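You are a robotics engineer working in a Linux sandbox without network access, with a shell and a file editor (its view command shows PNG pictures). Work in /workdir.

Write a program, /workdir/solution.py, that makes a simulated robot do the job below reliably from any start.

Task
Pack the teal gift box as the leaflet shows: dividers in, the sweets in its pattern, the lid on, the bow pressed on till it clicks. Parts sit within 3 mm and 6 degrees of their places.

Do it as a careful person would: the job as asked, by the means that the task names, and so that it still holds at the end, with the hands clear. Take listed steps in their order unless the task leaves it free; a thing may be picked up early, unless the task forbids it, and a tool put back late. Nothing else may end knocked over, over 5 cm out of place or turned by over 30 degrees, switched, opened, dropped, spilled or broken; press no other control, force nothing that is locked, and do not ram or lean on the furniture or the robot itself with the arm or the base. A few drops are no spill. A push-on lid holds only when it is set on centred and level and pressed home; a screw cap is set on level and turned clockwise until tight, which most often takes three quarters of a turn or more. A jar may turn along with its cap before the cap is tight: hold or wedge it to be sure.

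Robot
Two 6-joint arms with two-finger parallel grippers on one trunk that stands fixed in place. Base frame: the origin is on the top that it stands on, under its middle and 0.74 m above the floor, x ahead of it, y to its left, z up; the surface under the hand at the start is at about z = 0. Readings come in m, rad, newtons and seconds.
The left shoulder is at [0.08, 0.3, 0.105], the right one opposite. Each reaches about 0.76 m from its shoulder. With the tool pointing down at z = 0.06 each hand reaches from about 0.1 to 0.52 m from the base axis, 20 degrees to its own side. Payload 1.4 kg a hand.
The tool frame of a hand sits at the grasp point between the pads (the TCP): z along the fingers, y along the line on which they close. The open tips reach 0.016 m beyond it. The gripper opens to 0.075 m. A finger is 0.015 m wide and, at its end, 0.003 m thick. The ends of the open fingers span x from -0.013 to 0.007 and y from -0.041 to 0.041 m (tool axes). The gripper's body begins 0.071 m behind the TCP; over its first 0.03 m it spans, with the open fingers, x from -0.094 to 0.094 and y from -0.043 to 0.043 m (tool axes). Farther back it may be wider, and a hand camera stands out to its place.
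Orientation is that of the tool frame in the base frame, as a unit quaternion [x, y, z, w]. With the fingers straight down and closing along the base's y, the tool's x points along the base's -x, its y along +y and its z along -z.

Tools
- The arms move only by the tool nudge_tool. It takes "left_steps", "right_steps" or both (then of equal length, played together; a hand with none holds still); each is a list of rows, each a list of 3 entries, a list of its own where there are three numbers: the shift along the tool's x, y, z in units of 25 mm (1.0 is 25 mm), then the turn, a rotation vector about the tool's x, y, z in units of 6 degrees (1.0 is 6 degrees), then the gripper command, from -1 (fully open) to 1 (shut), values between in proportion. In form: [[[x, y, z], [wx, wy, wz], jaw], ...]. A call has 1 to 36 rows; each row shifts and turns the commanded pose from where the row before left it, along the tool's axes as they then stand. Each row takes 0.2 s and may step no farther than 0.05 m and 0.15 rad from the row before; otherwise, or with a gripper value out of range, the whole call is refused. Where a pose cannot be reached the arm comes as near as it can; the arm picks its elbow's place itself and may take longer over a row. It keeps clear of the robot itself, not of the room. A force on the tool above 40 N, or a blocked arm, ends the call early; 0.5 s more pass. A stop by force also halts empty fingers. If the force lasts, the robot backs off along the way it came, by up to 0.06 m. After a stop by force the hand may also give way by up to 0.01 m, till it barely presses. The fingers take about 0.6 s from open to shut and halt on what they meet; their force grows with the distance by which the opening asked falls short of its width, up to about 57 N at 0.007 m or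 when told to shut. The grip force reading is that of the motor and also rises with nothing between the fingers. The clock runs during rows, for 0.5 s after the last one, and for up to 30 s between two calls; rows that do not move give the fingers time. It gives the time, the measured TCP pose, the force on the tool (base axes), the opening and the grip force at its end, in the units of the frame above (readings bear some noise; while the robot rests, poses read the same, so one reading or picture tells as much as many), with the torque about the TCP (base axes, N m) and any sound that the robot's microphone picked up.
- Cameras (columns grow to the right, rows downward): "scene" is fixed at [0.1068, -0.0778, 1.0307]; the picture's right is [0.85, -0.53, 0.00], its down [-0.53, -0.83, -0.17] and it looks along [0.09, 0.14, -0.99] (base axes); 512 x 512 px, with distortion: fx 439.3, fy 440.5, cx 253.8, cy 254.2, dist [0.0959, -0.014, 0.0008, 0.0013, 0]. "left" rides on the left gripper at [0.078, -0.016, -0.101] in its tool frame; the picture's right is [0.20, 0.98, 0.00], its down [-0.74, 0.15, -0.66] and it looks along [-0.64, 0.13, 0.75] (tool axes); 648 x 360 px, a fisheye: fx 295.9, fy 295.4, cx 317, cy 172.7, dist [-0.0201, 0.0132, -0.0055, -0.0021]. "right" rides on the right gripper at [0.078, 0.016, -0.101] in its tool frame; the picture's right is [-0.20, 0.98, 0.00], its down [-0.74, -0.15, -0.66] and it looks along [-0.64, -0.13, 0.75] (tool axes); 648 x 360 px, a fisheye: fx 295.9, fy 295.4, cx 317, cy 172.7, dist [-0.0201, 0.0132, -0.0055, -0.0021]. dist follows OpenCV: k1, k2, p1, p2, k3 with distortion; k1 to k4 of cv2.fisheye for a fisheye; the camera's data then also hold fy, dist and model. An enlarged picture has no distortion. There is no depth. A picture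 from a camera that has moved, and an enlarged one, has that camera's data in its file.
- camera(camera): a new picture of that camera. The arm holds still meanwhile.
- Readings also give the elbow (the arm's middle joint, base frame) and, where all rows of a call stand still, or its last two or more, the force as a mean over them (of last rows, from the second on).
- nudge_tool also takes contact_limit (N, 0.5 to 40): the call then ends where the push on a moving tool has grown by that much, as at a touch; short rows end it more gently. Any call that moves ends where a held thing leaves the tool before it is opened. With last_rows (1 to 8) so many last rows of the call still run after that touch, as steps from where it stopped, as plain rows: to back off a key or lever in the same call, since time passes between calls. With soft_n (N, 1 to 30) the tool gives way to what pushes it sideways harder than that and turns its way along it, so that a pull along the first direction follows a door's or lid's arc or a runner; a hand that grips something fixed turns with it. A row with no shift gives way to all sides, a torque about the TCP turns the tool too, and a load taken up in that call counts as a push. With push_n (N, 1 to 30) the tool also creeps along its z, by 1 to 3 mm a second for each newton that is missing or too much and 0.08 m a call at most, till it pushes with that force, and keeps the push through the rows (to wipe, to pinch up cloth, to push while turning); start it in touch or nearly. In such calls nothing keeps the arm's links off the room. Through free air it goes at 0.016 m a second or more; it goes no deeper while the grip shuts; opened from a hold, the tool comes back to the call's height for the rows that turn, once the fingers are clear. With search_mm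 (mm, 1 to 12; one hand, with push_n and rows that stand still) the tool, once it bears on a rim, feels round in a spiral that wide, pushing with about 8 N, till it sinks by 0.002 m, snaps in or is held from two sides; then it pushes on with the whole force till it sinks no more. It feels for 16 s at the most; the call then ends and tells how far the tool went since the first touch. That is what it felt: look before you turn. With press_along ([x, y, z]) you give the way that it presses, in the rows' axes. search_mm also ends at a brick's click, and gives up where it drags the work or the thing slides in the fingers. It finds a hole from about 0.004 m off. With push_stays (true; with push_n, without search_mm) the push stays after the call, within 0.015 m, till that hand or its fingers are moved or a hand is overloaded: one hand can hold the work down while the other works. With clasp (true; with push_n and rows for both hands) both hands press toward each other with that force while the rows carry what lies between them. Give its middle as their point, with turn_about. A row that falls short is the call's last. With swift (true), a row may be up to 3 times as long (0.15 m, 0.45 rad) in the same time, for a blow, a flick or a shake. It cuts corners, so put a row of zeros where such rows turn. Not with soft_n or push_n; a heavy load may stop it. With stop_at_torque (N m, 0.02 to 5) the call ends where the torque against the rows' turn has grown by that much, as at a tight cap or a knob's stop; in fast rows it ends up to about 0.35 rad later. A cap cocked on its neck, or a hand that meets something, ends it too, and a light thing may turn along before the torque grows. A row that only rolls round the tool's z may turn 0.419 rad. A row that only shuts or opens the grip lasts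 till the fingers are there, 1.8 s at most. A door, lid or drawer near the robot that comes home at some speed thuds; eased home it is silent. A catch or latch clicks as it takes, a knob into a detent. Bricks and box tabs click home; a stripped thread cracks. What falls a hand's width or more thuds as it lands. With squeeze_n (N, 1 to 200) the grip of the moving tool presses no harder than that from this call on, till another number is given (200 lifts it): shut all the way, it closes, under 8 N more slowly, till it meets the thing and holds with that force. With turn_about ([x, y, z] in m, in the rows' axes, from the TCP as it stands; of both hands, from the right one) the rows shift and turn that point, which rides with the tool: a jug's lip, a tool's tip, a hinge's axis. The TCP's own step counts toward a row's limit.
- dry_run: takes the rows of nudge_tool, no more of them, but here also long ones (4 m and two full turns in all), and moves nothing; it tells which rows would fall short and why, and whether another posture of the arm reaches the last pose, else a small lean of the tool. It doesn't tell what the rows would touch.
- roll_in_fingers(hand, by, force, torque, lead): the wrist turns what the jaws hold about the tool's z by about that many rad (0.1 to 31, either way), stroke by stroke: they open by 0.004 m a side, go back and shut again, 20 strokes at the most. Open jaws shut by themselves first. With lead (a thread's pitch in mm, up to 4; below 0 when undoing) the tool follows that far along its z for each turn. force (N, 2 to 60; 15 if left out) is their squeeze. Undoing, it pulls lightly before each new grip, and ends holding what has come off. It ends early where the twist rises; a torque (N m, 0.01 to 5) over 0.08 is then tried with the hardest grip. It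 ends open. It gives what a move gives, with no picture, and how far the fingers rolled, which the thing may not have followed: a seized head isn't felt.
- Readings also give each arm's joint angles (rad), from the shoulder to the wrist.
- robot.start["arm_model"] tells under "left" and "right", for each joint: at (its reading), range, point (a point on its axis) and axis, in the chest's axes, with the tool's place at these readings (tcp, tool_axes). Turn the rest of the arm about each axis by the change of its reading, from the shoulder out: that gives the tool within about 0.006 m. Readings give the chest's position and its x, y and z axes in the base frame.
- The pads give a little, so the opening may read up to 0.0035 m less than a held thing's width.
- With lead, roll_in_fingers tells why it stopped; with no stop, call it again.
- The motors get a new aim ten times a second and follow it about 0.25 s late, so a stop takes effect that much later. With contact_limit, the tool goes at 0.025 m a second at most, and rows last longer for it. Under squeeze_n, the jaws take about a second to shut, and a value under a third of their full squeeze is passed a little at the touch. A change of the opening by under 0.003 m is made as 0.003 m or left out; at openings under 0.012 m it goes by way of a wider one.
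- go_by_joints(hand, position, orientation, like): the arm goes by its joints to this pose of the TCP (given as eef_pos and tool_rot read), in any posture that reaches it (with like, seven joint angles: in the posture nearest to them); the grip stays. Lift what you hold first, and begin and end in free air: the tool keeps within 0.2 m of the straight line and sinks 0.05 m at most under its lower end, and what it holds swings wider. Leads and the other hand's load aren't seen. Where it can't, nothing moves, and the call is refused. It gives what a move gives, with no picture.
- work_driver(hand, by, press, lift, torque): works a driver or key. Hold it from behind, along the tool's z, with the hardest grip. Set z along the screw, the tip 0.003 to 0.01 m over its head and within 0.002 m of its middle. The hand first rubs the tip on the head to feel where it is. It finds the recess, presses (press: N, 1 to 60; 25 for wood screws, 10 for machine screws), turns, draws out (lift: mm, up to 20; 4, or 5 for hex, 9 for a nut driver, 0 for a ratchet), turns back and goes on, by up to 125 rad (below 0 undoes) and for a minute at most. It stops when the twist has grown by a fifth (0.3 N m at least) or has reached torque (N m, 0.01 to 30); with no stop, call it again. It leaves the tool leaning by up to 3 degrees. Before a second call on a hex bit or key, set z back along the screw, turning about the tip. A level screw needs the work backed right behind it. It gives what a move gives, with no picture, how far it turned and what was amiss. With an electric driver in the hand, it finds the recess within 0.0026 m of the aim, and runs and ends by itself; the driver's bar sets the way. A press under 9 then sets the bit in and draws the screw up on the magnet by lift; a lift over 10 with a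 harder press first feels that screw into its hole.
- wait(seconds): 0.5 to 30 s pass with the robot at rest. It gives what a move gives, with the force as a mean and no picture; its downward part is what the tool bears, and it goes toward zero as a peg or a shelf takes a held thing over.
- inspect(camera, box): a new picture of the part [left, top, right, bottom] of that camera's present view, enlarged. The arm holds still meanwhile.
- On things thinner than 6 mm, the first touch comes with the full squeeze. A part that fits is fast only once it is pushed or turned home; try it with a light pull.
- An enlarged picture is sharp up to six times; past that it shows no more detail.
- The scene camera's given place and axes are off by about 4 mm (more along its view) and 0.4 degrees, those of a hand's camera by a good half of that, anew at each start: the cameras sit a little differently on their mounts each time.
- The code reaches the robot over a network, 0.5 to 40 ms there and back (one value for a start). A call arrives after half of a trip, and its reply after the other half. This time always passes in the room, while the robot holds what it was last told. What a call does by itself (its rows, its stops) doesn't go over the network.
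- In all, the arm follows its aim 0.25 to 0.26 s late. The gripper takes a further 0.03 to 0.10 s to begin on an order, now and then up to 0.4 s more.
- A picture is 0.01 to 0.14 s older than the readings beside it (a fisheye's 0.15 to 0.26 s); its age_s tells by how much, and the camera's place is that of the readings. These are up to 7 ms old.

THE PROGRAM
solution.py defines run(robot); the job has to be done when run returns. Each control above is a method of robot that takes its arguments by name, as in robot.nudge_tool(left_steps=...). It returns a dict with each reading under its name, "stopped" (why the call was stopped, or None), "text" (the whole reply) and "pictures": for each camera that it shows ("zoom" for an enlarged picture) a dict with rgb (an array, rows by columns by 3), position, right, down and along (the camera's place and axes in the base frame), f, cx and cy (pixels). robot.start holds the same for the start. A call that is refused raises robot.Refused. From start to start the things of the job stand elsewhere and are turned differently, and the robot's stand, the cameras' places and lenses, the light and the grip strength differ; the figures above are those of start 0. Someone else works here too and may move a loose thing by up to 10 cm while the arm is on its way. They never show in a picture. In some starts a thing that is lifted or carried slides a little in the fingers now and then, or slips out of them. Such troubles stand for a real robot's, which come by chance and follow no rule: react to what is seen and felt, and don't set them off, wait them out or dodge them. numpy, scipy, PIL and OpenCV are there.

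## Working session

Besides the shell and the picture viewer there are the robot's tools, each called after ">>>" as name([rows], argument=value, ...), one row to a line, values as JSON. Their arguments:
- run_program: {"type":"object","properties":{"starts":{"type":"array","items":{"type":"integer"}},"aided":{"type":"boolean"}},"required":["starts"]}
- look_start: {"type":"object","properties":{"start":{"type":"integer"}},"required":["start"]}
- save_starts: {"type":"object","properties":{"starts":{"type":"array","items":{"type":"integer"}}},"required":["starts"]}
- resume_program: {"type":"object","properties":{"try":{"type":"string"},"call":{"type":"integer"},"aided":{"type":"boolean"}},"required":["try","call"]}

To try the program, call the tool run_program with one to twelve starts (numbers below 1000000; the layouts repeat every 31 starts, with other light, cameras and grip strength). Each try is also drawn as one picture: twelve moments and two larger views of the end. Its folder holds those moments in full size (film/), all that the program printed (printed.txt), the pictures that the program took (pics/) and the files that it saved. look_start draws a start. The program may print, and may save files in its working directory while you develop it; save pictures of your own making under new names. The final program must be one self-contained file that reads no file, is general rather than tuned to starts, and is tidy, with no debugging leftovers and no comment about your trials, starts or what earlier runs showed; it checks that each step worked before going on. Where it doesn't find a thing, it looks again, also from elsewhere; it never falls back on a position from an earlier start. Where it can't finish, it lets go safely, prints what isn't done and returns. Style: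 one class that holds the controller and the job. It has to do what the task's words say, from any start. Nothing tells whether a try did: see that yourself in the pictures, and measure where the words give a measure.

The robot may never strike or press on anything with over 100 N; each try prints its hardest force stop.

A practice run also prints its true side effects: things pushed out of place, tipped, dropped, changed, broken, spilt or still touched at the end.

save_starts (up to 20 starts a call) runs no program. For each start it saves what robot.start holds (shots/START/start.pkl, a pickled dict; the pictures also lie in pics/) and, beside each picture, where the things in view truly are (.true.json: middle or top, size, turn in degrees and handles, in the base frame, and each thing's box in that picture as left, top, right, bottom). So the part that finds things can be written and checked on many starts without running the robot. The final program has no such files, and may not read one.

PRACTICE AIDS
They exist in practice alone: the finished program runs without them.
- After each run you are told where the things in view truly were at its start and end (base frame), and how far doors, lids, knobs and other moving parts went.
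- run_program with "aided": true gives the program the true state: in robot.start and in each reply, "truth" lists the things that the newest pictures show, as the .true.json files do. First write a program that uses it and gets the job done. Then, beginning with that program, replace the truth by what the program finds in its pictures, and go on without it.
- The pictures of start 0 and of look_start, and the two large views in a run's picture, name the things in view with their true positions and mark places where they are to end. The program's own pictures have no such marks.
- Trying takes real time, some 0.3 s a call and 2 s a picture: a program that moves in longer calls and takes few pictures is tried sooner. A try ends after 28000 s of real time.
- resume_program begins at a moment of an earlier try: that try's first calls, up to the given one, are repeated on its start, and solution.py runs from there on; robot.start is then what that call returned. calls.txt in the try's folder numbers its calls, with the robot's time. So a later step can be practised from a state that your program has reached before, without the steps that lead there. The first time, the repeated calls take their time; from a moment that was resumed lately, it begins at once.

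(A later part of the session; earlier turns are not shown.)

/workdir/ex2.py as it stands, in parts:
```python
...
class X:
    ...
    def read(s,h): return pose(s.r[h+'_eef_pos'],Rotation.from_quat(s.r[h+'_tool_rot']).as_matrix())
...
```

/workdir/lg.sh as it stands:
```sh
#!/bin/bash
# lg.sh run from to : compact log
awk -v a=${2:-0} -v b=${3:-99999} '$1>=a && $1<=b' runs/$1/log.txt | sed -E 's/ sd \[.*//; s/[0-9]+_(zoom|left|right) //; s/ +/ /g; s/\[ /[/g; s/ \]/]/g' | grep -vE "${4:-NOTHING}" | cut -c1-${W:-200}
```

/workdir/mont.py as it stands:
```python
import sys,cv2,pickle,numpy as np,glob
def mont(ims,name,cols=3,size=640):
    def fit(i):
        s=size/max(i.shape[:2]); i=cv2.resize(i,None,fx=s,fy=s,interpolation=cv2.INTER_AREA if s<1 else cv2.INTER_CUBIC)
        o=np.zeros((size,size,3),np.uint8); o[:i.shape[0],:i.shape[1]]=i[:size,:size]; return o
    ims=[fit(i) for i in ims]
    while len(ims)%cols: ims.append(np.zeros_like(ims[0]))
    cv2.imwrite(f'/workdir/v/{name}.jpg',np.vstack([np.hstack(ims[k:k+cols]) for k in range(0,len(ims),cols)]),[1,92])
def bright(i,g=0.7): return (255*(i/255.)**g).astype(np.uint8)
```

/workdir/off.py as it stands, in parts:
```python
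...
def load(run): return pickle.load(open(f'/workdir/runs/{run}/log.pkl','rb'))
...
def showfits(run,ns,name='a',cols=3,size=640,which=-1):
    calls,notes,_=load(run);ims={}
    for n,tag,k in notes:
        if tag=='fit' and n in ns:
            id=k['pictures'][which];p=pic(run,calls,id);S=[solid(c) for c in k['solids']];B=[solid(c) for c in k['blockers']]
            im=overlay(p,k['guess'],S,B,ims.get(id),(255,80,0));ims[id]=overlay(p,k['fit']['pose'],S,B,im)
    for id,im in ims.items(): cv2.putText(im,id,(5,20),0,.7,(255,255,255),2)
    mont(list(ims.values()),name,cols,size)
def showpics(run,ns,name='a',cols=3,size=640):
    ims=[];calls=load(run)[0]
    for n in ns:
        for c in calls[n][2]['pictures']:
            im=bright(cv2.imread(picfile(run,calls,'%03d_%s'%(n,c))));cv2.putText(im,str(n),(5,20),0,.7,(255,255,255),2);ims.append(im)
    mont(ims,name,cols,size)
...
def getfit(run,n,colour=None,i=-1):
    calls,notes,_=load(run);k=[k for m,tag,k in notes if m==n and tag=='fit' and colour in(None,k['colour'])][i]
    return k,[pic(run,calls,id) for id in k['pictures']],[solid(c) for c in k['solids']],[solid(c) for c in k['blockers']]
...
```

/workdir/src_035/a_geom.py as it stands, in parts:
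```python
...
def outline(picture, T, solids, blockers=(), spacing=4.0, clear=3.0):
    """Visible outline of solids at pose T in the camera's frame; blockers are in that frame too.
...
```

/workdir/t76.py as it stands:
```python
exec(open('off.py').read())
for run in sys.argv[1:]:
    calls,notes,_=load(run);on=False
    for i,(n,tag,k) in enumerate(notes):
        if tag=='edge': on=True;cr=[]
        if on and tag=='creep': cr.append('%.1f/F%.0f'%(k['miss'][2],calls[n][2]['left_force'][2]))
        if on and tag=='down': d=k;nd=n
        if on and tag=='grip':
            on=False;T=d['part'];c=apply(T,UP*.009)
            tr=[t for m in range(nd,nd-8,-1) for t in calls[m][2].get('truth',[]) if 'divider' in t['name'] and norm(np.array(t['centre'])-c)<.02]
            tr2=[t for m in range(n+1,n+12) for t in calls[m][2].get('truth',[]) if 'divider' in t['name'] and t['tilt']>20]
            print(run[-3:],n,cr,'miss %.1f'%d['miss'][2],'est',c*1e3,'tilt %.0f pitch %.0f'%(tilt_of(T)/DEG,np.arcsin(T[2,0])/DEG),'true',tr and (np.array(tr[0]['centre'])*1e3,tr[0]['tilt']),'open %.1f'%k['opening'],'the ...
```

```bash
cd /workdir && python t76.py 036_start201 036_start33 036_start38 2>&1 | cut -c1-260; python - <<'E'
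exec(open('off.py').read())
showpics('036_start201',[382,383,466,467],'a',2,560)
calls,notes,_=load('036_start201')
for n in range(376,388): print(n,calls[n][0],list(calls[n][2]['pictures']))
E
```

```text
201 138 ['0.4/F1'] miss 0.3 est [196.1 425.   20.9] tilt 105 pitch 7 true (array([189., 424.,  21.]), 104) open 17.7 then (array([188., 426.,  51.]), 104)
201 386 ['-1.6/F4', '-1.3/F6', '-1.3/F6'] miss -1.9 est [296.3 266.2  28.3] tilt 88 pitch 0 true (array([290., 269.,  27.]), 93) open 0.0 then (array([292., 263.,  27.]), 93)
201 468 ['-0.1/F2'] miss 0.0 est [296.8 259.4  29.7] tilt 89 pitch 1 true (array([292., 263.,  27.]), 93) open 0.0 then (array([292., 263.,  27.]), 93)
201 552 ['0.2/F2'] miss 0.5 est [296.8 259.8  29.6] tilt 89 pitch 1 true (array([292., 263.,  27.]), 89) open 0.0 then (array([292., 264.,  27.]), 89)
201 638 ['-1.9/F6', '-1.8/F6', '-1.8/F5'] miss -2.1 est [297.4 261.4  28.1] tilt 89 pitch 0 true (array([291., 263.,  27.]), 93) open 0.0 then (array([292., 261.,  27.]), 93)
t33 296 ['-0.6/F2'] miss -0.6 est [291.3 184.8  33.4] tilt 84 pitch -10 true (array([295., 185.,  33.]), 83) open 17.7 then (array([295., 185.,  62.]), 83)
t33 451 ['0.7/F2'] miss 1.1 est [291.5 183.6  23.3] tilt 96 pitch 7 true (array([295., 183.,  23.]), 98) open 17.4 then (array([294., 184.,  52.]), 98)
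t38 406 ['-0.7/F3', '-0.7/F5', '-0.7/F5'] miss -0.9 est [225.7 371.9  13.8] tilt 116 pitch 0 true (array([230., 370.,  13.]), 117) open 16.3 then (array([232., 370.,  42.]), 116)
t38 588 ['-1.3/F6', '-1.2/F4', '-1.2/F5'] miss -1.6 est [292.3 272.6   1.4] tilt 95 pitch -0 true (array([296., 272.,   2.]), 90) open 17.4 then (array([296., 272.,  31.]), 90)
t38 710 ['-2.2/F6', '-2.1/F7', '-1.8/F7'] miss -2.9 est [276.7 109.1  24.1] tilt 92 pitch -14 true (array([280., 111.,  24.]), 91) open 0.0 then (array([274., 113.,  24.]), 90)
t38 793 ['-0.1/F2'] miss -0.3 est [265.8 111.9  24.1] tilt 90 pitch -14 true (array([268., 112.,  23.]), 90) open 0.0 then (array([263., 112.,  23.]), 90)Traceback (most recent call last):
  File "<stdin>", line 2, in <module>
  File "<string>", line 37, in showpics
  File "/workdir/mont.py", line 8, in mont
    cv2.imwrite(f'/workdir/v/{name}.jpg',np.vstack([np.hstack(ims[k:k+cols]) for k in range(0,len(ims),cols)]),[1,92])
                                         ~~~~~~~~~^^^^^^^^^^^^^^^^^^^^^^^^^^^^^^^^^^^^^^^^^^^^^^^^^^^^^^^^^^^^
    return _nx.concatenate(arrs, 0, dtype=dtype, casting=casting)
           ~~~~~~~~~~~~~~~^^^^^^^^^^^^^^^^^^^^^^^^^^^^^^^^^^^^^^^
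ValueError: need at least one array to concatenate
```

```bash
cd /workdir && python - <<'E'
exec(open('off.py').read())
def lastpics(run,n,k=1):
    calls=load(run)[0]
    return [m for m in range(n,0,-1) if calls[m][2]['pictures']][:k]
a=lastpics('036_start201',385)+lastpics('036_start201',467)
showfits('036_start201',[x+d for x in a for d in (0,1)],'a',2,560)
b=lastpics('036_start38',709)+lastpics('036_start38',792)
showfits('036_start38',[x+d for x in b for d in (0,1)],'b',2,560)
import cv2
cv2.imwrite('v/c.jpg',np.vstack([cv2.imread('v/a.jpg'),cv2.imread('v/b.jpg')]))
E
```

```text
(no output)
```

View /workdir/v/c.jpg

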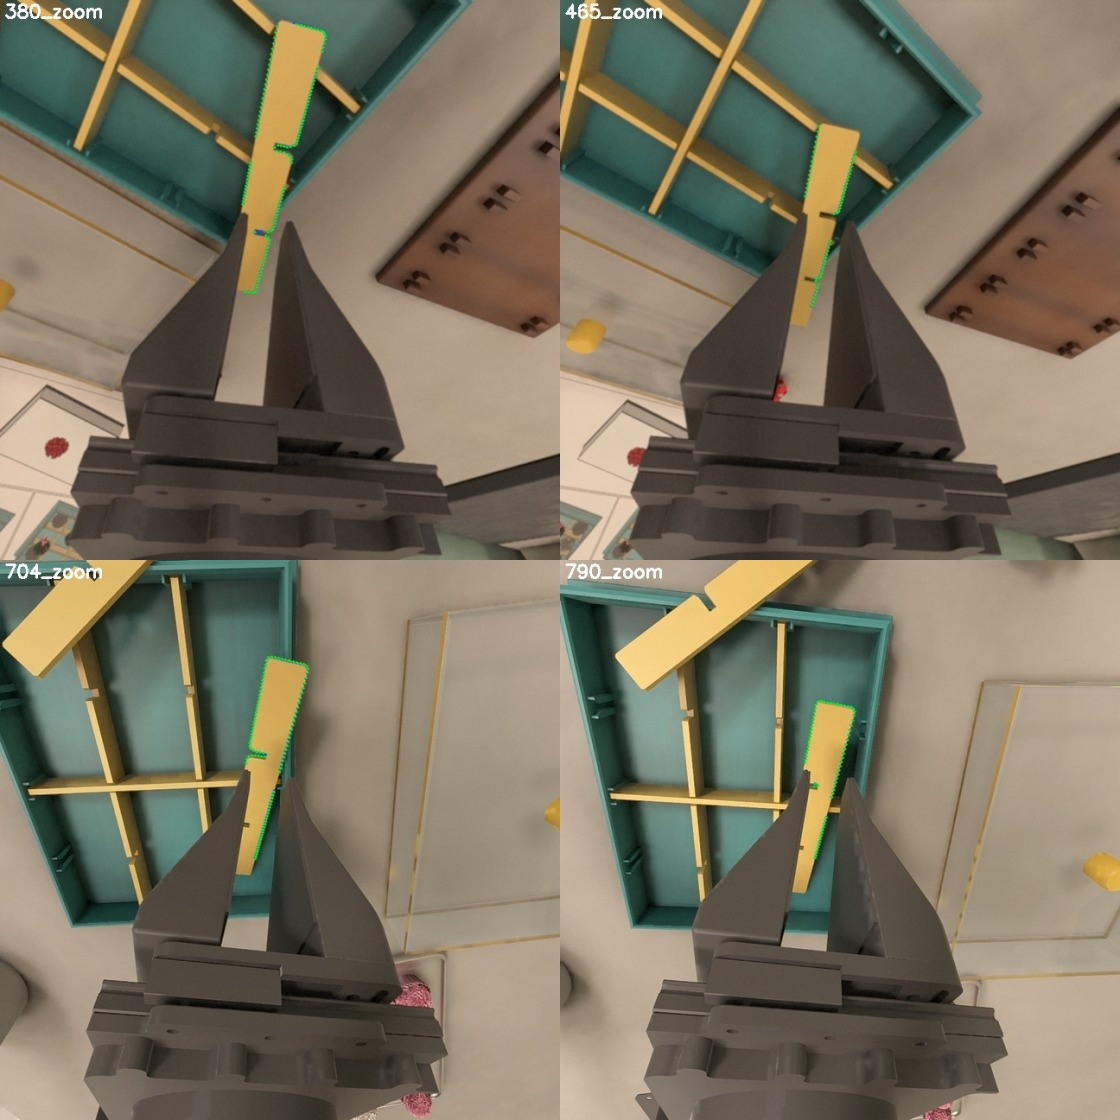

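```bash
cd /workdir && W=150 ./lg.sh 036_start38 586 640 'search|creep' | cut -c1-150; W=150 ./lg.sh 036_start33 296 312 'search|creep'; cat t75.py
```

```text
587 t1378 down miss=[1.7 0.2 -1.6] part=[291.3 281.5 2.1] [94.6 5.7 4.6] F=[2.3, 0.4, 0.1]
588 t1380 grip opening=17.4 F=8.3 held=[-1.5 0. 1.5] [0. -0.2 -0.]
592 t1391 fit gold share 0.95 n 40 d [-0.5 -0.7 0.2] [-2.2 -0.2 -0.8]
595 t1405 fit gold share 0.68 n 23 d [4. 5.1 1.] [-1.9 0.8 -1.2]
597 t1408 fit gold share 0.69 n 27 d [3.4 -0.4 -0.1] [-0.3 -0. 0.2]
599 t1412 fit gold share 0.67 n 24 d [-0.2 -0.6 -0.3] [-0.2 0.1 0.3]
599 t1412 near ok=True miss=[-1.1 0. -1.9 -0.3 0.1 -0.2]
601 t1415 grip opening=1.9 F=56.4 held=[1. -0. -0.1] [0. 0.1 0.]
608 t1442 displaced slot=part share=0.25
608 t1442 fit gold share 0.79 n 19 d [-2.6 -0.1 -1.9] [0. -3.1 0.5]
611 t1457 fit gold share 0.91 n 124 d [1.7 -1.6 1.5] [-0.7 1.7 0.9]
613 t1460 fit gold share 0.87 n 109 d [0. -3.7 0.5] [-0.1 0. 0.3]
615 t1463 fit gold share 0.84 n 103 d [0.3 -1.2 0.1] [0. 0.1 0.2]
615 t1463 near ok=True miss=[-2.7 -2.8 2.1 -0.3 0.2 -0.2]
617 t1466 grip opening=0.0 F=38.6 held=[0.5 0. 5.1] [0. -0. 0.]
627 t1493 failed 
296 t710 grip opening=17.7 F=7.3 held=[-0.6 0. 0.4] [-0. -0. 0.]
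299 t718 fit gold share 0.90 n 128 d [0.5 0. 0.] [0.5 -0.5 0.1]
302 t732 fit gold share 0.93 n 39 d [2. 8.3 0.2] [-1.8 0.3 -5.9]
304 t735 fit gold share 0.44 n 17 d [0.4 0.3 -0.5] [-0.1 -0.2 -0.]
304 t735 near ok=False miss=[0.2 -0.5 -0.4 -0.1 -0.1 -0.2]
exec(open('off.py').read())
corn=np.r_[corners_of(CAMERA_HOUSING),corners_of(finger_shapes(.03)),corners_of(placed(pose((-0.023,0,0)),[slab((37,50,-42),(37,50,-200))]))]
np.set_printoptions(precision=2)
for hand,other,side in (('left','right',1),('right','left',-1)):
  for s in (1,-1):
    p=packer(0);c=p.arms[other].chain;arm=p.arms[other]
    line = flat(0.28, 0.12 * side, -95 * side * DEG, 0.1) @ pose(turn=(0, -20 * DEG, 0))
    END=tips_at((.055,0,.007),np.pi,65*DEG)
    arm.aim=p.angles_for(other,p.folded(other,*ASIDE[other][0]));arm.aside=True
    H=line@pose(turn=(s*np.pi/2,0,0))@pose((0,0,-.009));H2=line@pose((0,0,-.009))
    for goal,aside in ((H@END@pose((0,0,-.04)),0),(H@END,0),(H2@END,0),(H2@END@pose((0,0,-.035)),0),(p.folded(other,*ASIDE[other][0]),1)):
        path=np.array([arm.aim]+p.route(other,goal,bool(aside)));arm.aim=path[-1]
        Ts=[forward(c,q)[0] for q in path]
        print(other,s,len(path),'low %.0f'%min(apply(T,corn)[:,2].min()*1e3 for T in Ts),'jump %.2f'%np.abs(np.diff(path,axis=0)).max(),'room %.2f'%min(joint_room(c,q) for q in path),path[-1], 'wristz %.0f'%(1e3*min(forward(c,q)[1][3:,2].min() for q in path)))
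```

```bash
cd /workdir && python - <<'E'
exec(open('off.py').read())
calls,notes,_=load('036_start38')
ns=sorted({n for n,t,k in notes if t=='fit' and 590<n<622});print(ns)
showfits('036_start38',ns,'a',3,430)
E
```

```text
[592, 595, 597, 599, 608, 611, 613, 615]
```

View /workdir/v/a.jpg

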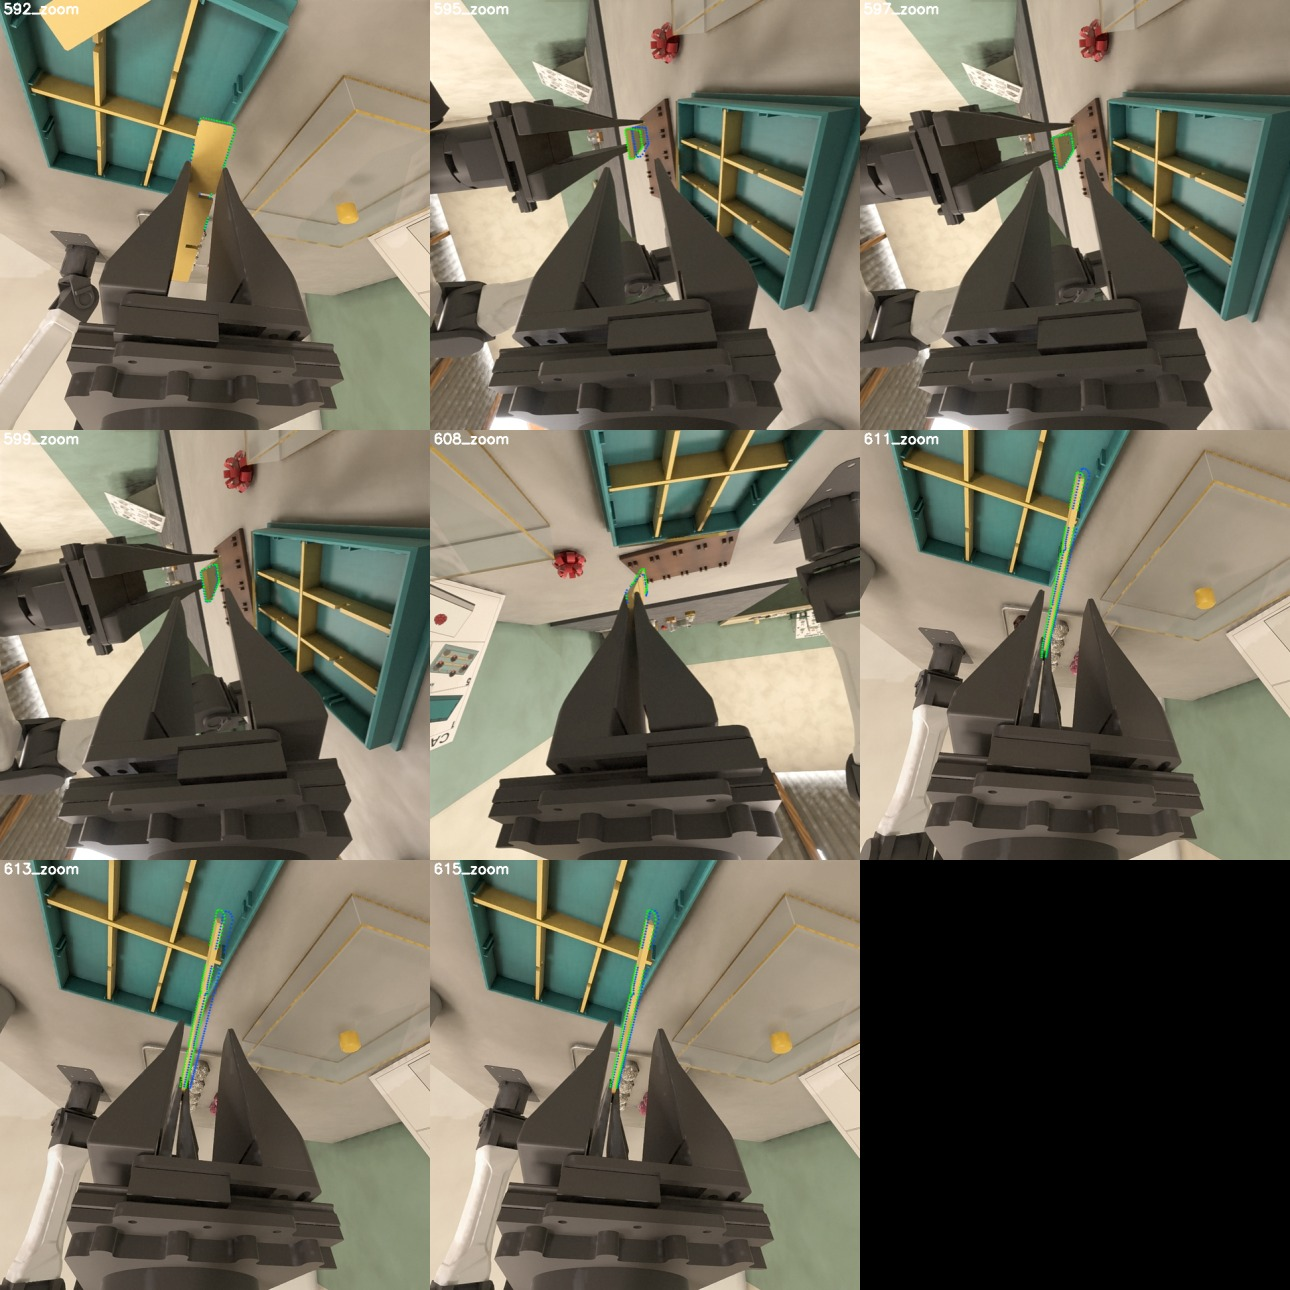

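```bash
cd /workdir && cat ed.py && sed -n 80,246p src/a_geom.py
```

```text
def sub(f,*pairs):
    f='/workdir/src/'+f if '/' not in f else f
    s=open(f).read()
    for a,b in zip(pairs[::2],pairs[1::2]):
        assert s.count(a)==1,(f,a,s.count(a));s=s.replace(a,b)
    open(f,'w').write(s)
def between(f,a,b,new):
    f='/workdir/src/'+f;s=open(f).read();i=s.index(a);j=s.index(b,i+1) if b else len(s);open(f,'w').write(s[:i]+new+s[j:])
    return np.linalg.norm(v, axis=-1)


def unit(v):
    return v / np.maximum(norm(v), 1e-12)[..., None]


# ---------------------------------------------------------------- cameras

def given_pose(picture):
    axes = np.column_stack([picture["right"], picture["down"], picture["along"]])
    return pose(picture["position"], Rotation.from_matrix(axes).as_matrix())


def lens_radius(picture, angle):
    """Distance from the picture's centre, in focal lengths, of a ray at this angle to the axis."""
    if picture.get("model") == "fisheye":
        k, a = picture["dist"], angle ** 2
        return angle * (1 + a * (k[0] + a * (k[1] + a * (k[2] + a * k[3]))))
    return np.tan(angle)


def radial_warp(picture, xy):
    if picture.get("model") != "radial":
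        return xy
    k1, k2, p1, p2, k3 = picture["dist"]
    x, y = xy[..., 0], xy[..., 1]
    r = np.minimum(x * x + y * y, 1.5)
    gain = 1 + r * (k1 + r * (k2 + r * k3))
    return np.stack([x * gain + 2 * p1 * x * y + p2 * (r + 2 * x * x),
                     y * gain + 2 * p2 * x * y + p1 * (r + 2 * y * y)], -1)


def project(picture, points):
    """Pixels of points given in the camera's frame."""
    points = np.asarray(points, float)
    angle = np.minimum(np.arctan2(norm(points[..., :2]), points[..., 2]), 1.4)
    xy = radial_warp(picture, unit(points[..., :2]) * lens_radius(picture, angle)[..., None])
    return xy * (picture["f"], picture.get("fy", picture["f"])) + (picture["cx"], picture["cy"])


def rays(picture, pixels):
    """Unit rays, in the camera's frame, through these pixels."""
    seen = np.asarray(pixels, float) - (picture["cx"], picture["cy"])
    seen = xy = seen / (picture["f"], picture.get("fy", picture["f"]))
    for _ in range(6 if picture.get("model") == "radial" else 0):
        xy = xy + seen - radial_warp(picture, xy)
    radius = norm(xy)
    angle = np.arctan(radius)
    for _ in range(5 if picture.get("model") == "fisheye" else 0):
        angle = np.minimum(angle + radius - lens_radius(picture, angle), 1.4)
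    return np.concatenate([unit(xy) * np.sin(angle)[..., None], np.cos(angle)[..., None]], -1)


def in_view(picture, pixels, margin=0):
    height, width = picture["rgb"].shape[:2]
    u, v = pixels[..., 0], pixels[..., 1]
    inside = (u >= margin) & (v >= margin) & (u <= width - 1 - margin) & (v <= height - 1 - margin)
    if picture.get("model") == "fisheye":
        inside &= np.hypot(u - picture["cx"], v - picture["cy"]) < 0.48 * width - margin
    return inside


def on_plane(picture, camera, pixels, height):
    """Where the rays through these pixels meet a level plane."""
    way = rays(picture, pixels) @ camera[:3, :3].T
    return camera[:3, 3] + way * ((height - camera[2, 3]) / np.minimum(way[..., 2], -1e-3))[..., None]


def sample(image, pixels):
    flat_pixels = np.asarray(pixels, np.float32).reshape(-1, 2)
    count = len(flat_pixels)
    grid = np.zeros((count // 1000 + 1, 1000, 2), np.float32)
    grid.reshape(-1, 2)[:count] = flat_pixels
    values = cv2.remap(image, grid, None, cv2.INTER_LINEAR, borderMode=cv2.BORDER_REPLICATE)
    return values.reshape((-1,) + image.shape[2:])[:count].reshape(pixels.shape[:-1] + image.shape[2:])


# ---------------------------------------------------------------- solids

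def solid(corners):
    """The convex hull of these corners: its planes, its edges and the two planes at each edge."""
    corners = np.array(corners, float)
    hull = ConvexHull(corners)
    edges, sides = [], []
    for face, neighbours in enumerate(hull.neighbors):
        for k, other in enumerate(neighbours):
            if other > face and hull.equations[face, :3] @ hull.equations[other, :3] < 0.99999:
                edges.append(corners[np.delete(hull.simplices[face], k)])
                sides.append(hull.equations[[face, other]])
    planes = hull.equations[np.unique(hull.equations.round(6), axis=0, return_index=True)[1]]
    return {"corners": corners[hull.vertices], "planes": planes,
            "edges": np.array(edges), "sides": np.array(sides)}


def placed(T, solids):
    back = inv(T)
    return [{"corners": apply(T, s["corners"]), "planes": s["planes"] @ back,
             "edges": apply(T, s["edges"]), "sides": s["sides"] @ back} for s in solids]


def corners_of(solids):
    return np.concatenate([s["corners"] for s in solids])


def lowest(T, solids):
    return apply(T, corners_of(solids))[:, 2].min()


def veils(solids):
    """Solids in a camera's frame, drawn toward it so that they hide all that overlaps them."""
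    return [solid(0.1 * s["corners"]) for s in solids]


def first_hit(solids, origin, ways):
    """How far each ray goes till it meets one of the solids (infinite where it meets none)."""
    best = np.full(len(ways), np.inf)
    for s in solids:
        slope = ways @ s["planes"][:, :3].T
        reach = -(s["planes"] @ np.r_[origin, 1]) / np.where(np.abs(slope) < 1e-12, 1e-12, slope)
        enter = np.where(slope < 0, reach, -np.inf).max(1)
        leave = np.where(slope < 0, np.inf, reach).min(1)
        best = np.where((enter < leave) & (enter > 0), np.minimum(best, enter), best)
    return best


def shadow(picture, blockers):
    """A mask of the pixels that these solids, given in the camera's frame, hide or come close to."""
    height, width = picture["rgb"].shape[:2]
    pixels = np.stack(np.meshgrid(np.arange(2, width, 4), np.arange(2, height, 4)), -1)
    hidden = np.isfinite(first_hit(blockers, np.zeros(3), rays(picture, pixels).reshape(-1, 3)))
    hidden = ndimage.binary_dilation(hidden.reshape(pixels.shape[:2]))
    return cv2.resize(hidden.astype(np.uint8), (width, height), interpolation=cv2.INTER_NEAREST)


def outline(picture, T, solids, blockers=(), spacing=4.0, clear=3.0):
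    """Visible outline of solids at pose T in the camera's frame; blockers are in that frame too.

    Returns points in the solids' frame and the outward normals in the picture.
    """
    eye = inv(T)[:3, 3]
    edges = []
    for s in solids:
        facing = s["sides"] @ np.r_[eye, 1] > 0
        edges.append(s["edges"][facing[:, 0] != facing[:, 1]])
    edges = np.concatenate(edges)
    length = norm(np.diff(project(picture, apply(T, edges)), axis=1)[:, 0])
    counts = np.clip(np.round(length / spacing), 1, 400).astype(int)
    index = np.repeat(np.arange(len(edges)), counts)
    share = (np.arange(len(index)) - np.repeat(np.cumsum(counts) - counts, counts) + 0.5) / counts[index]
    way = edges[index, 1] - edges[index, 0]
    points = edges[index, 0] + way * share[:, None]
    pixels = project(picture, apply(T, points))
    keep = in_view(picture, pixels, 4)
    points, pixels, way = points[keep], pixels[keep], way[keep]
    normals = unit(project(picture, apply(T, points + 1e-4 * unit(way))) - pixels)[:, ::-1] * (1, -1)

    def covered(offset):
        return np.isfinite(first_hit(solids, eye, rays(picture, pixels + offset * normals) @ T[:3, :3]))

    ahead, behind = covered(0.15), covered(-0.15)
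    normals[ahead] *= -1
    keep = (ahead != behind) & ~covered(clear)
    depth = norm(points - eye)
    for offset in (-clear, 0, clear):
        keep &= first_hit(blockers, np.zeros(3), rays(picture, pixels + offset * normals)) > depth
    return points[keep], normals[keep]
```

```bash
cd /workdir && cat src/b_fit.py src/c_kin.py; cat dev.py
```

```text
# ---------------------------------------------------------------- fitting outlines

def tint(picture, name):
    """A map that is above zero where the picture has this colour."""
    maps = picture.setdefault("maps", {})
    if name not in maps:
        rgb = picture["rgb"].astype(np.float32)
        red, green, blue = np.moveaxis(cv2.GaussianBlur(rgb, (0, 0), 0.7), 2, 0)
        if name == "rgb":
            maps[name] = rgb
        elif name == "teal":
            maps[name] = (0.6 * green + 0.4 * blue - red) / (green + red + 12) - 0.13
        elif name == "veiled teal":
            teal = tint(picture, "teal")
            maps[name] = 2 * (teal - np.median(teal[(teal < -0.05) & (green >= np.median(green))]) - 0.06)
        elif name == "gold":
            maps[name] = np.minimum((green - blue) / (green + blue + 20) - 0.27,
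                                    (green - 0.62 * red) / (red + 12))
        elif name == "red":
            maps[name] = (red - np.maximum(green, blue)) / (red + green + 12) - 0.36
        elif name == "trim":
            maps[name] = 0.5 * np.log((red + 10) * (green + 10) / (blue + 10) ** 2)
        elif name == "dark":
            maps[name] = -np.log(red + green + 10)
        elif name == "sprinkled":
            maps[name] = np.sqrt(np.maximum(0, cv2.cornerMinEigenVal(np.log(red + green + blue + 60), 11) / 4))
        elif name == "rough":
            shade = np.log(red + green + blue + 60)
            grain = np.abs(shade - cv2.GaussianBlur(shade, (0, 0), 1.5))
            maps[name] = 0.25 * np.log(cv2.GaussianBlur(grain, (0, 0), 1.5) + 0.006)
    return maps[name]


def find_edges(picture, colour, pixels, normals, reach):
    """Per point, the offset along its normal at which the colour ends (nan where it does not)."""
    if colour in ("rough", "trim"):
        return (find_borders if colour == "rough" else find_lines)(picture, pixels, normals, reach)
    steps = np.arange(-reach - 2, reach + 2.1, 0.5)
    spots = pixels[:, None] + normals[:, None] * steps[:, None]
    along = normals[:, ::-1] * (1, -1)
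    profile = sample(tint(picture, colour), spots)
    drop = profile[:, :-7] - profile[:, 7:]
    middle = steps[3:-4] + 0.25
    if colour == "dark":
        ends = (drop > 0.2) & (drop >= 0.6 * drop.max(1, keepdims=True))
    else:
        ends = (drop > 0.08) & (profile[:, :-7] > -0.07) & (profile[:, 7:] < -0.04)
    ends &= drop >= ndimage.maximum_filter1d(np.where(ends, drop, 0), 5, axis=1)
    offset = middle[np.where(ends, np.abs(middle), 1e6).argmin(1)]
    window = np.arange(-2.5, 2.6, 0.5)
    for _ in range(2):
        spots = pixels[:, None] + normals[:, None] * (offset[:, None] + window)[..., None]
        rgb = sum(sample(tint(picture, "rgb"), spots + k * along[:, None]) for k in (-1, 0, 1))
        inside, outside = rgb[:, :2].mean(1), rgb[:, -2:].mean(1)
        contrast = inside - outside
        if colour != "dark":
            grey = unit(outside + 1)
            contrast = contrast - 0.8 * grey * (contrast * grey).sum(1, keepdims=True)
        share = ((rgb - outside[:, None]) * contrast[:, None]).sum(2)
        share /= np.maximum(((inside - outside) * contrast).sum(1), 1)[:, None]
        offset = offset + np.clip(0.5 * np.clip(share, -0.1, 1.1).sum(1) - 2.75, -1.5, 1.5)
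    good = ends.any(1) & in_view(picture, pixels + normals * offset[:, None], 3)
    return np.where(good, offset, np.nan)


def find_borders(picture, pixels, normals, reach):
    """Like find_edges for a thing of any colour: the nearest sharp step with a smooth outside."""
    steps = np.arange(-reach - 1.5, reach + 8.1, 0.5)
    spots = pixels[:, None] + normals[:, None] * steps[:, None]
    along = normals[:, None, ::-1] * (1, -1)
    shade = np.log(sum(sample(tint(picture, "rgb"), spots + k * along) for k in (-1, 0, 1)) + 60)
    slope = norm(shade[:, 4:] - shade[:, :-4])
    peak = slope[:, 1:-13]
    outside = np.max([slope[:, 7 + k:slope.shape[1] - 7 + k] for k in range(8)], axis=0)
    ends = (peak > 0.07) & (peak >= slope[:, :-14]) & (peak > slope[:, 2:-12]) & (outside < 0.4 * peak)
    bend = np.minimum(slope[:, :-14] - 2 * peak + slope[:, 2:-12], -1e-6)
    middle = steps[3:-15] + np.where(ends, 0.25 * (slope[:, :-14] - slope[:, 2:-12]) / bend, 0)
    best = np.where(ends, np.abs(middle), 1e6).argmin(1)
    return np.where(ends.any(1), middle[np.arange(len(best)), best], np.nan)


def find_lines(picture, pixels, normals, reach):
    """Like find_edges for the middle of the nearest thin line that is yellower than both its sides."""
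    steps = np.arange(-reach - 4.5, reach + 4.6, 0.5)
    spots = pixels[:, None] + normals[:, None] * steps[:, None]
    along = normals[:, None, ::-1] * (1, -1)
    profile = np.mean([sample(tint(picture, "trim"), spots + k * along) for k in range(-4, 5, 2)], axis=0)
    profile = ndimage.gaussian_filter1d(profile, 1.2, axis=1)
    peak, before, after = profile[:, 9:-9], profile[:, 8:-10], profile[:, 10:-8]
    sides = np.maximum(*(np.minimum(profile[:, k:k - 18], profile[:, k + 2:k - 16]) for k in (1, 15)))
    lines = (peak - sides > 0.012) & (peak >= before) & (peak > after)
    middle = steps[9:-9] + np.where(lines, 0.25 * (before - after) / np.minimum(before - 2 * peak + after, -1e-9), 0)
    best = np.where(lines, np.abs(middle), 1e6).argmin(1)
    return np.where(lines.any(1), middle[np.arange(len(best)), best], np.nan)


def plain_lines(lines, eye):
    """Those of a lid's lines that are not seen from straight above, where they all but vanish."""
    def shows(corners):
        across, way = np.ptp(corners[:, :2], axis=0).argmin(), eye - corners.mean(0)
        return abs(way[across]) > 0.18 * way[2]

    return [line for line in lines if shows(line["corners"])] or lines


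def spread(shift, turn):
    """Covariance of a pose from its deviations in mm and degrees (one or three of each)."""
    return np.diag(np.r_[np.ones(3) * shift * MM, np.ones(3) * turn * DEG] ** 2)


def step_of(T):
    return np.r_[T[:3, 3], rotvec(T)]


def stepped(T, step):
    return T @ pose(step[:3], step[3:])


def pixel_slopes(picture, T, points, normals):
    """How far each point moves along its normal for each small step of the pose T."""
    base = project(picture, apply(T, points))
    moves = [project(picture, apply(stepped(T, 1e-5 * e), points)) - base for e in np.eye(6)]
    return np.stack([(m * normals).sum(1) for m in moves], 1) / 1e-5


def fit_outline(pictures, solids, colour, guess, covariance, blockers=()):
    """Pose of solids in the frame of a camera, from the edges of their colour in its pictures."""
    start = search_outline(pictures[0], solids, colour, guess, covariance, blockers)[1]
    fit = refine_outline(pictures, solids, colour, guess, covariance, blockers, start)
    if fit.share < 0.8:
        other = refine_outline(pictures, solids, colour, guess, covariance, blockers, guess)
        return other if other.share > fit.share + 0.05 else fit
    return fit


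def refine_outline(pictures, solids, colour, guess, covariance, blockers, T):
    """Draws the pose T to the nearest edges. Distances are in pixels of the first picture, the widest."""
    slender = np.ptp(corners_of(solids)[:, 1]) < 5 * MM
    prior = np.linalg.inv(covariance)
    information, share, count = np.zeros((6, 6)), 0.0, 0
    grain = 2.5 if colour == "rough" else 1.0
    for reach in grain * np.array([8, 5, 3, 2]):
        if slender and reach == 3:
            T = search_lengthwise(pictures[0], solids, colour, T, (inv(T) @ guess)[0, 3], covariance[0, 0] ** 0.5, blockers)
        found, expected = [], 0
        for picture in pictures:
            zoom = picture["f"] / pictures[0]["f"]
            points, normals = outline(picture, T, solids, blockers, 4.0 * zoom ** 0.5)
            if len(points) < 3:
                continue
            pixels = project(picture, apply(T, points))
            offset = find_edges(picture, colour, pixels, normals, reach * zoom)
            good = np.isfinite(offset)
            expected += len(points)
            aims = pixels[good] + normals[good] * offset[good, None]
            found.append((picture, points[good], normals[good], aims, zoom ** 0.5))
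        if sum(len(f[1]) for f in found) < 6:
            return SimpleNamespace(pose=guess, share=0.0, count=0, information=np.zeros((6, 6)))
        for scale in np.array([0.6, 0.4, 0.25, 0.2]) * reach:
            slopes = np.concatenate([pixel_slopes(p, T, x, n) / z for p, x, n, _, z in found])
            miss = np.concatenate([((a - project(p, apply(T, x))) * n).sum(1) / z for p, x, n, a, z in found])
            weight = 1 / (1 + (miss / scale) ** 2) ** 2 / (0.6 + 0.5 * scale) ** 2
            information = slopes.T @ (slopes * weight[:, None])
            pull = slopes.T @ (weight * miss) - prior @ step_of(inv(guess) @ T)
            T = stepped(T, np.linalg.solve(information + prior, pull))
        count = int((np.abs(miss) < grain).sum())
        share = count / expected
    return SimpleNamespace(pose=T, share=share, count=count, information=information)


def search_outline(picture, solids, colour, guess, covariance, blockers=(), tries=3000):
    """The score and pose, among those that the covariance allows, whose outline suits the picture best."""
    random = np.random.default_rng(1)
    shade, inward = tint(picture, colour), 1.5
    if colour == "trim":
        shade, inward = 4 * shade, 0
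    elif colour not in ("dark", "rough"):
        shade = np.clip(shade, -0.1, 0.1) * 2
    root, centre, T, score = np.linalg.cholesky(covariance), np.zeros(6), guess, np.zeros(1)
    for width, blur in ((1.0, 2.0), (0.5, 1.5), (0.25, 1.0), (0.1, 0.7)):
        points, normals = outline(picture, T, solids, blockers, 6.0)
        if len(points) < 6:
            break
        keep = random.permutation(len(points))[:120]
        points, normals = points[keep], normals[keep]
        base = project(picture, apply(T, points))
        slopes = np.stack([project(picture, apply(stepped(T, 1e-5 * e), points)) - base for e in np.eye(6)])
        draws = random.normal(size=(tries, 6)) * width * random.uniform(0.3, 1.3, (tries, 1))
        draws[0] = 0
        pixels = base + np.tensordot(draws @ root.T, slopes / 1e-5, 1)
        soft = cv2.GaussianBlur(shade, (0, 0), blur)
        drop = sample(soft, pixels - inward * blur * normals) - sample(soft, pixels + (1.5 if inward else 4) * blur * normals)
        score = (np.clip(drop, -0.1, 0.3) * in_view(picture, pixels)).mean(1)
        score -= 0.001 * ((draws + centre) ** 2).sum(1)
        centre = centre + draws[np.argmax(score)]
        T = stepped(guess, root @ centre)
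    return score.max(), T


def search_lengthwise(picture, solids, colour, T, expected, deviation, blockers):
    """The pose T of a thin plate, slid along its x to where it covers most of its colour.

    Seen along its length, such a plate shows too little of its ends for the edges to tell that.
    """
    reach = min(3 * deviation + MM, 0.03)
    half, thickness, height = corners_of(solids).max(0)
    grid = np.meshgrid(np.arange(-half - reach, half + reach, 0.7 * MM) + expected,
                       np.array([-0.6, 0.6]) * thickness, np.linspace(0.1, 0.95, 6) * height)
    points = apply(T, np.stack(grid, -1).reshape(-1, 3))
    points = points[in_view(picture, project(picture, points), 2)]
    points = points[first_hit(blockers, np.zeros(3), unit(points)) > norm(points)]
    shade = tint(picture, colour)
    ground = cv2.morphologyEx(cv2.GaussianBlur(shade, (0, 0), 2.5), cv2.MORPH_OPEN, np.ones((71, 71), np.uint8))
    worth = np.clip(sample(shade - np.maximum(ground, -0.17), project(picture, points)) / 0.04 - 2, -1, 1)
    shifts = np.linspace(-reach, reach, 2 * int(reach / (0.7 * MM)) + 1)
    scores = [worth[np.isfinite(first_hit(solids, inv(T)[:3, 3] - (expected + shift, 0, 0), unit(points) @ T[:3, :3]))].sum()
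              for shift in shifts]
    search_lengthwise.last = (shifts, np.array(scores))  #dev
    return T @ pose((expected + shifts[np.argmax(scores - 3 * (shifts / deviation) ** 2)], 0, 0))


# ---------------------------------------------------------------- arm kinematics

JOINTS = [0, 1, 3, 4, 5, 6]


def make_chain(model, chest):
    """The six moving joints of an arm in the base frame."""
    axes = Rotation.from_matrix(np.array(model["tool_axes"]).T).as_matrix()
    return {"at": np.array(model["at"])[JOINTS], "range": np.array(model["range"])[JOINTS],
            "points": apply(chest, np.array(model["point"])[JOINTS]),
            "axes": unit(np.array(model["axis"])[JOINTS]) @ chest[:3, :3].T,
            "tool": chest @ pose(model["tcp"], axes)}


def forward(chain, angles):
    """The tool's pose, and each joint's point and axis, at these joint angles."""
    R, shift = np.eye(3), np.zeros(3)
    points, axes = np.empty((6, 3)), np.empty((6, 3))
    for k, turn in enumerate(chain["axes"] * (angles - chain["at"])[:, None]):
        points[k], axes[k] = R @ chain["points"][k] + shift, R @ chain["axes"][k]
        R = R @ cv2.Rodrigues(turn)[0]
        shift = points[k] - R @ chain["points"][k]
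    return pose(shift, R) @ chain["tool"], points, axes


def jacobian(T, points, axes):
    return np.vstack([np.cross(axes, T[:3, 3] - points).T, axes.T])


def solve_angles(chain, goal, angles=None):
    """Joint angles that put the tool at the goal, or None where it is too far off."""
    if angles is None:
        way, known = goal[:2, 3] - chain["points"][0, :2], chain["tool"][:2, 3] - chain["points"][0, :2]
        swing = wrap(np.arctan2(way[1], way[0]) - np.arctan2(known[1], known[0]))
        angles = np.array([chain["at"][0] + swing * chain["axes"][0, 2], 0.2, 1.7, 1.1, np.pi / 2, 0.0])
        angles[5] = gap(goal, forward(chain, angles)[0])[3:] @ forward(chain, angles)[2][5]
    for _ in range(25):
        T, points, axes = forward(chain, angles)
        error = gap(goal, T)
        if norm(error) < 2e-5:
            return np.r_[angles[:5], wrap(angles[5])]
        J = jacobian(T, points, axes)
        step = np.linalg.solve(J.T @ J + 1e-6 * np.eye(6), J.T @ error)
        angles = angles + step * min(1.0, 0.6 / np.abs(step).max())
    return None


def joint_room(chain, angles):
    """How far the joint nearest to a limit is from it; a nearly straight elbow counts as one."""
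    if angles is None:
        return -1.0
    room = np.minimum(angles - chain["range"][:, 0], chain["range"][:, 1] - angles)
    return min(room.min(), 0.5 * (angles[2] - 0.45))


def tips_at(position, yaw, lean=0.0):
    """Like pointing_down, but with the fingertips at this position."""
    return pointing_down(position, yaw, lean) @ pose((0, 0, -FINGER_TIP))


def pointing_down(position, yaw, lean=0.0):
    """A tool that points down with its camera looking toward yaw, leant so the tips point that way."""
    return pose(position, UP * yaw) @ pose(turn=(0, np.pi - lean, 0))


import pickle,time,traceback
np.set_printoptions(precision=1,suppress=True,linewidth=200)
NOTES=[];LOG=[]
class Rec:
    def __init__(s,robot):
        s._r=robot;s.start=robot.start;s.Refused=robot.Refused;s.calls=[];s.truth={};s._keep('start',{},robot.start)
    def _keep(s,name,k,r):
        t=r.get('text','')
        if 'heard' in t: LOG.append('%d SOUND %s'%(len(s.calls),r.get('heard','?? '+t[t.index('heard'):][:40])))
        d={a:b for a,b in r.items() if a!='pictures'}
        for c,p in r.get('pictures',{}).items(): p['id']='%03d_%s'%(len(s.calls),c)
        d['pictures']={c:{a:b for a,b in p.items() if a!='rgb'} for c,p in r.get('pictures',{}).items()}
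        s.calls.append((name,k,d));s.last=r
    def __getattr__(s,name):
        f=getattr(s._r,name)
        def g(**k):
            r=f(**k);s._keep(name,k,r);return r
        return g
def _note(self,tag,**k):
    n=len(self.robot.calls)-1;line=''
    if 'pictures' in k: k['pictures']=[p['id'] for p in k['pictures']]
    if tag=='fit':
        f=k['fit'];d=step_of(inv(k['guess'])@f['pose'])
        line='%s %s share %.2f n %d d %s %s sd %s'%(k['colour'],k['pictures'][0],f['share'],f['count'],d[:3]*1e3,d[3:]/DEG,np.sqrt(np.diag(k['prior']))[:3]*1e3)
        k['solids']=[s['corners'].astype(np.float32) for s in k['solids']];k['blockers']=[s['corners'].astype(np.float32) for s in k['blockers']]
    else: line=' '.join('%s=%s'%(a,('%s %s'%(b[:3,3]*1e3,rotvec(b)/DEG) if getattr(b,'shape',0)==(4,4) else round(float(b),3) if isinstance(b,(float,np.floating)) else b)) for a,b in k.items())
    k['box']=self.estimate('box') if 'box' in self.anchors else None
    if tag=='check' and 'truth' in self.robot.last:
        tr=self.robot.last['truth'];b=[t for t in tr if 'box' in t['name']]
        if b:
            B=flat(*b[0]['centre'][:2],b[0]['yaw']*DEG)
            if abs(wrap(yaw_of(B)-yaw_of(k['box'])))>2: B=B@flat(0,0,np.pi)
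            e=apply(inv(k['box']),self.estimate('part')[:3,3]);L=[apply(inv(B),t['centre']) for t in tr if self.kind.name in t['name']]
            if L: line+=' est %s true %s'%(e*1e3,min(L,key=lambda x:norm(x-e))*1e3)
    NOTES.append((n,tag,k));LOG.append('%d t%.0f %s %s'%(n,self.reading['t'],tag,line))
GiftBoxPacker.note=_note
def run(robot):
    rec=Rec(robot);t=time.time();p=None
    try:
        if 'RESUME' in globals():
            rec.start=pickle.load(open('/workdir/shots/%d/start.pkl'%RESUME,'rb'));p=GiftBoxPacker(rec);p.reading=rec.wait(seconds=.5)
            for h in HANDS: p.rebase(h);p.set_jaw(h,p.opening(h));p.arms[h].aside=abs(p.reading[h+'_eef_pos'][1])>.36 and p.reading[h+'_eef_pos'][0]<.2
        p=p or GiftBoxPacker(rec);(experiment if 'experiment' in globals() else GiftBoxPacker.pack)(p)
    except Exception: print(traceback.format_exc()[-120:]);LOG.append(traceback.format_exc())
    if type(robot).__name__!='Fake':
        pickle.dump((rec.calls,NOTES,p and p.state),open('log.pkl','wb'));open('log.txt','w').write('\n'.join(LOG)+'\n')
    print('real %.0f s cpu %.0f'%(time.time()-t,time.process_time()))
    return p
```

```bash
cd /workdir && python - <<'E'
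exec(open('off.py').read())
calls,notes,_=load('036_start201')
ns=[n for n,t,k in notes if t=='fit' and 460<n<468];print(ns)
k,P,S,B=getfit('036_start201',ns[-1]);T=k['fit']['pose'];p=P[-1]
print(len(B),len(outline(p,T,S,[])[0]),len(outline(p,T,S,B)[0]))
n0=len(outline(p,T,S,[])[0])
for i,b in enumerate(B):
    n=len(outline(p,T,S,[b])[0])
    if n<n0: print(i,n0-n,np.round(b['corners'].mean(0)*1e3),np.round(np.ptp(b['corners'],axis=0)*1e3))
E
```

```text
[461, 463, 465]
48 148 59
0 38 [-12.  -5. 130.] [17. 45. 33.]
2 33 [-18.  20. 116.] [32. 60. 44.]
4 11 [-25.  38. 106.] [37. 60. 48.]
6 23 [ -5.  49. 100.] [191. 101.  93.]
30 16 [-3. -9. 14.] [15.  9.  8.]
31 6 [ 2. -5. 16.] [4. 3. 3.]
32 4 [-1. -7. 14.] [4. 3. 3.]
35 15 [-6. -6. 17.] [15.  9.  8.]
36 10 [-0. -2. 18.] [4. 3. 3.]
```

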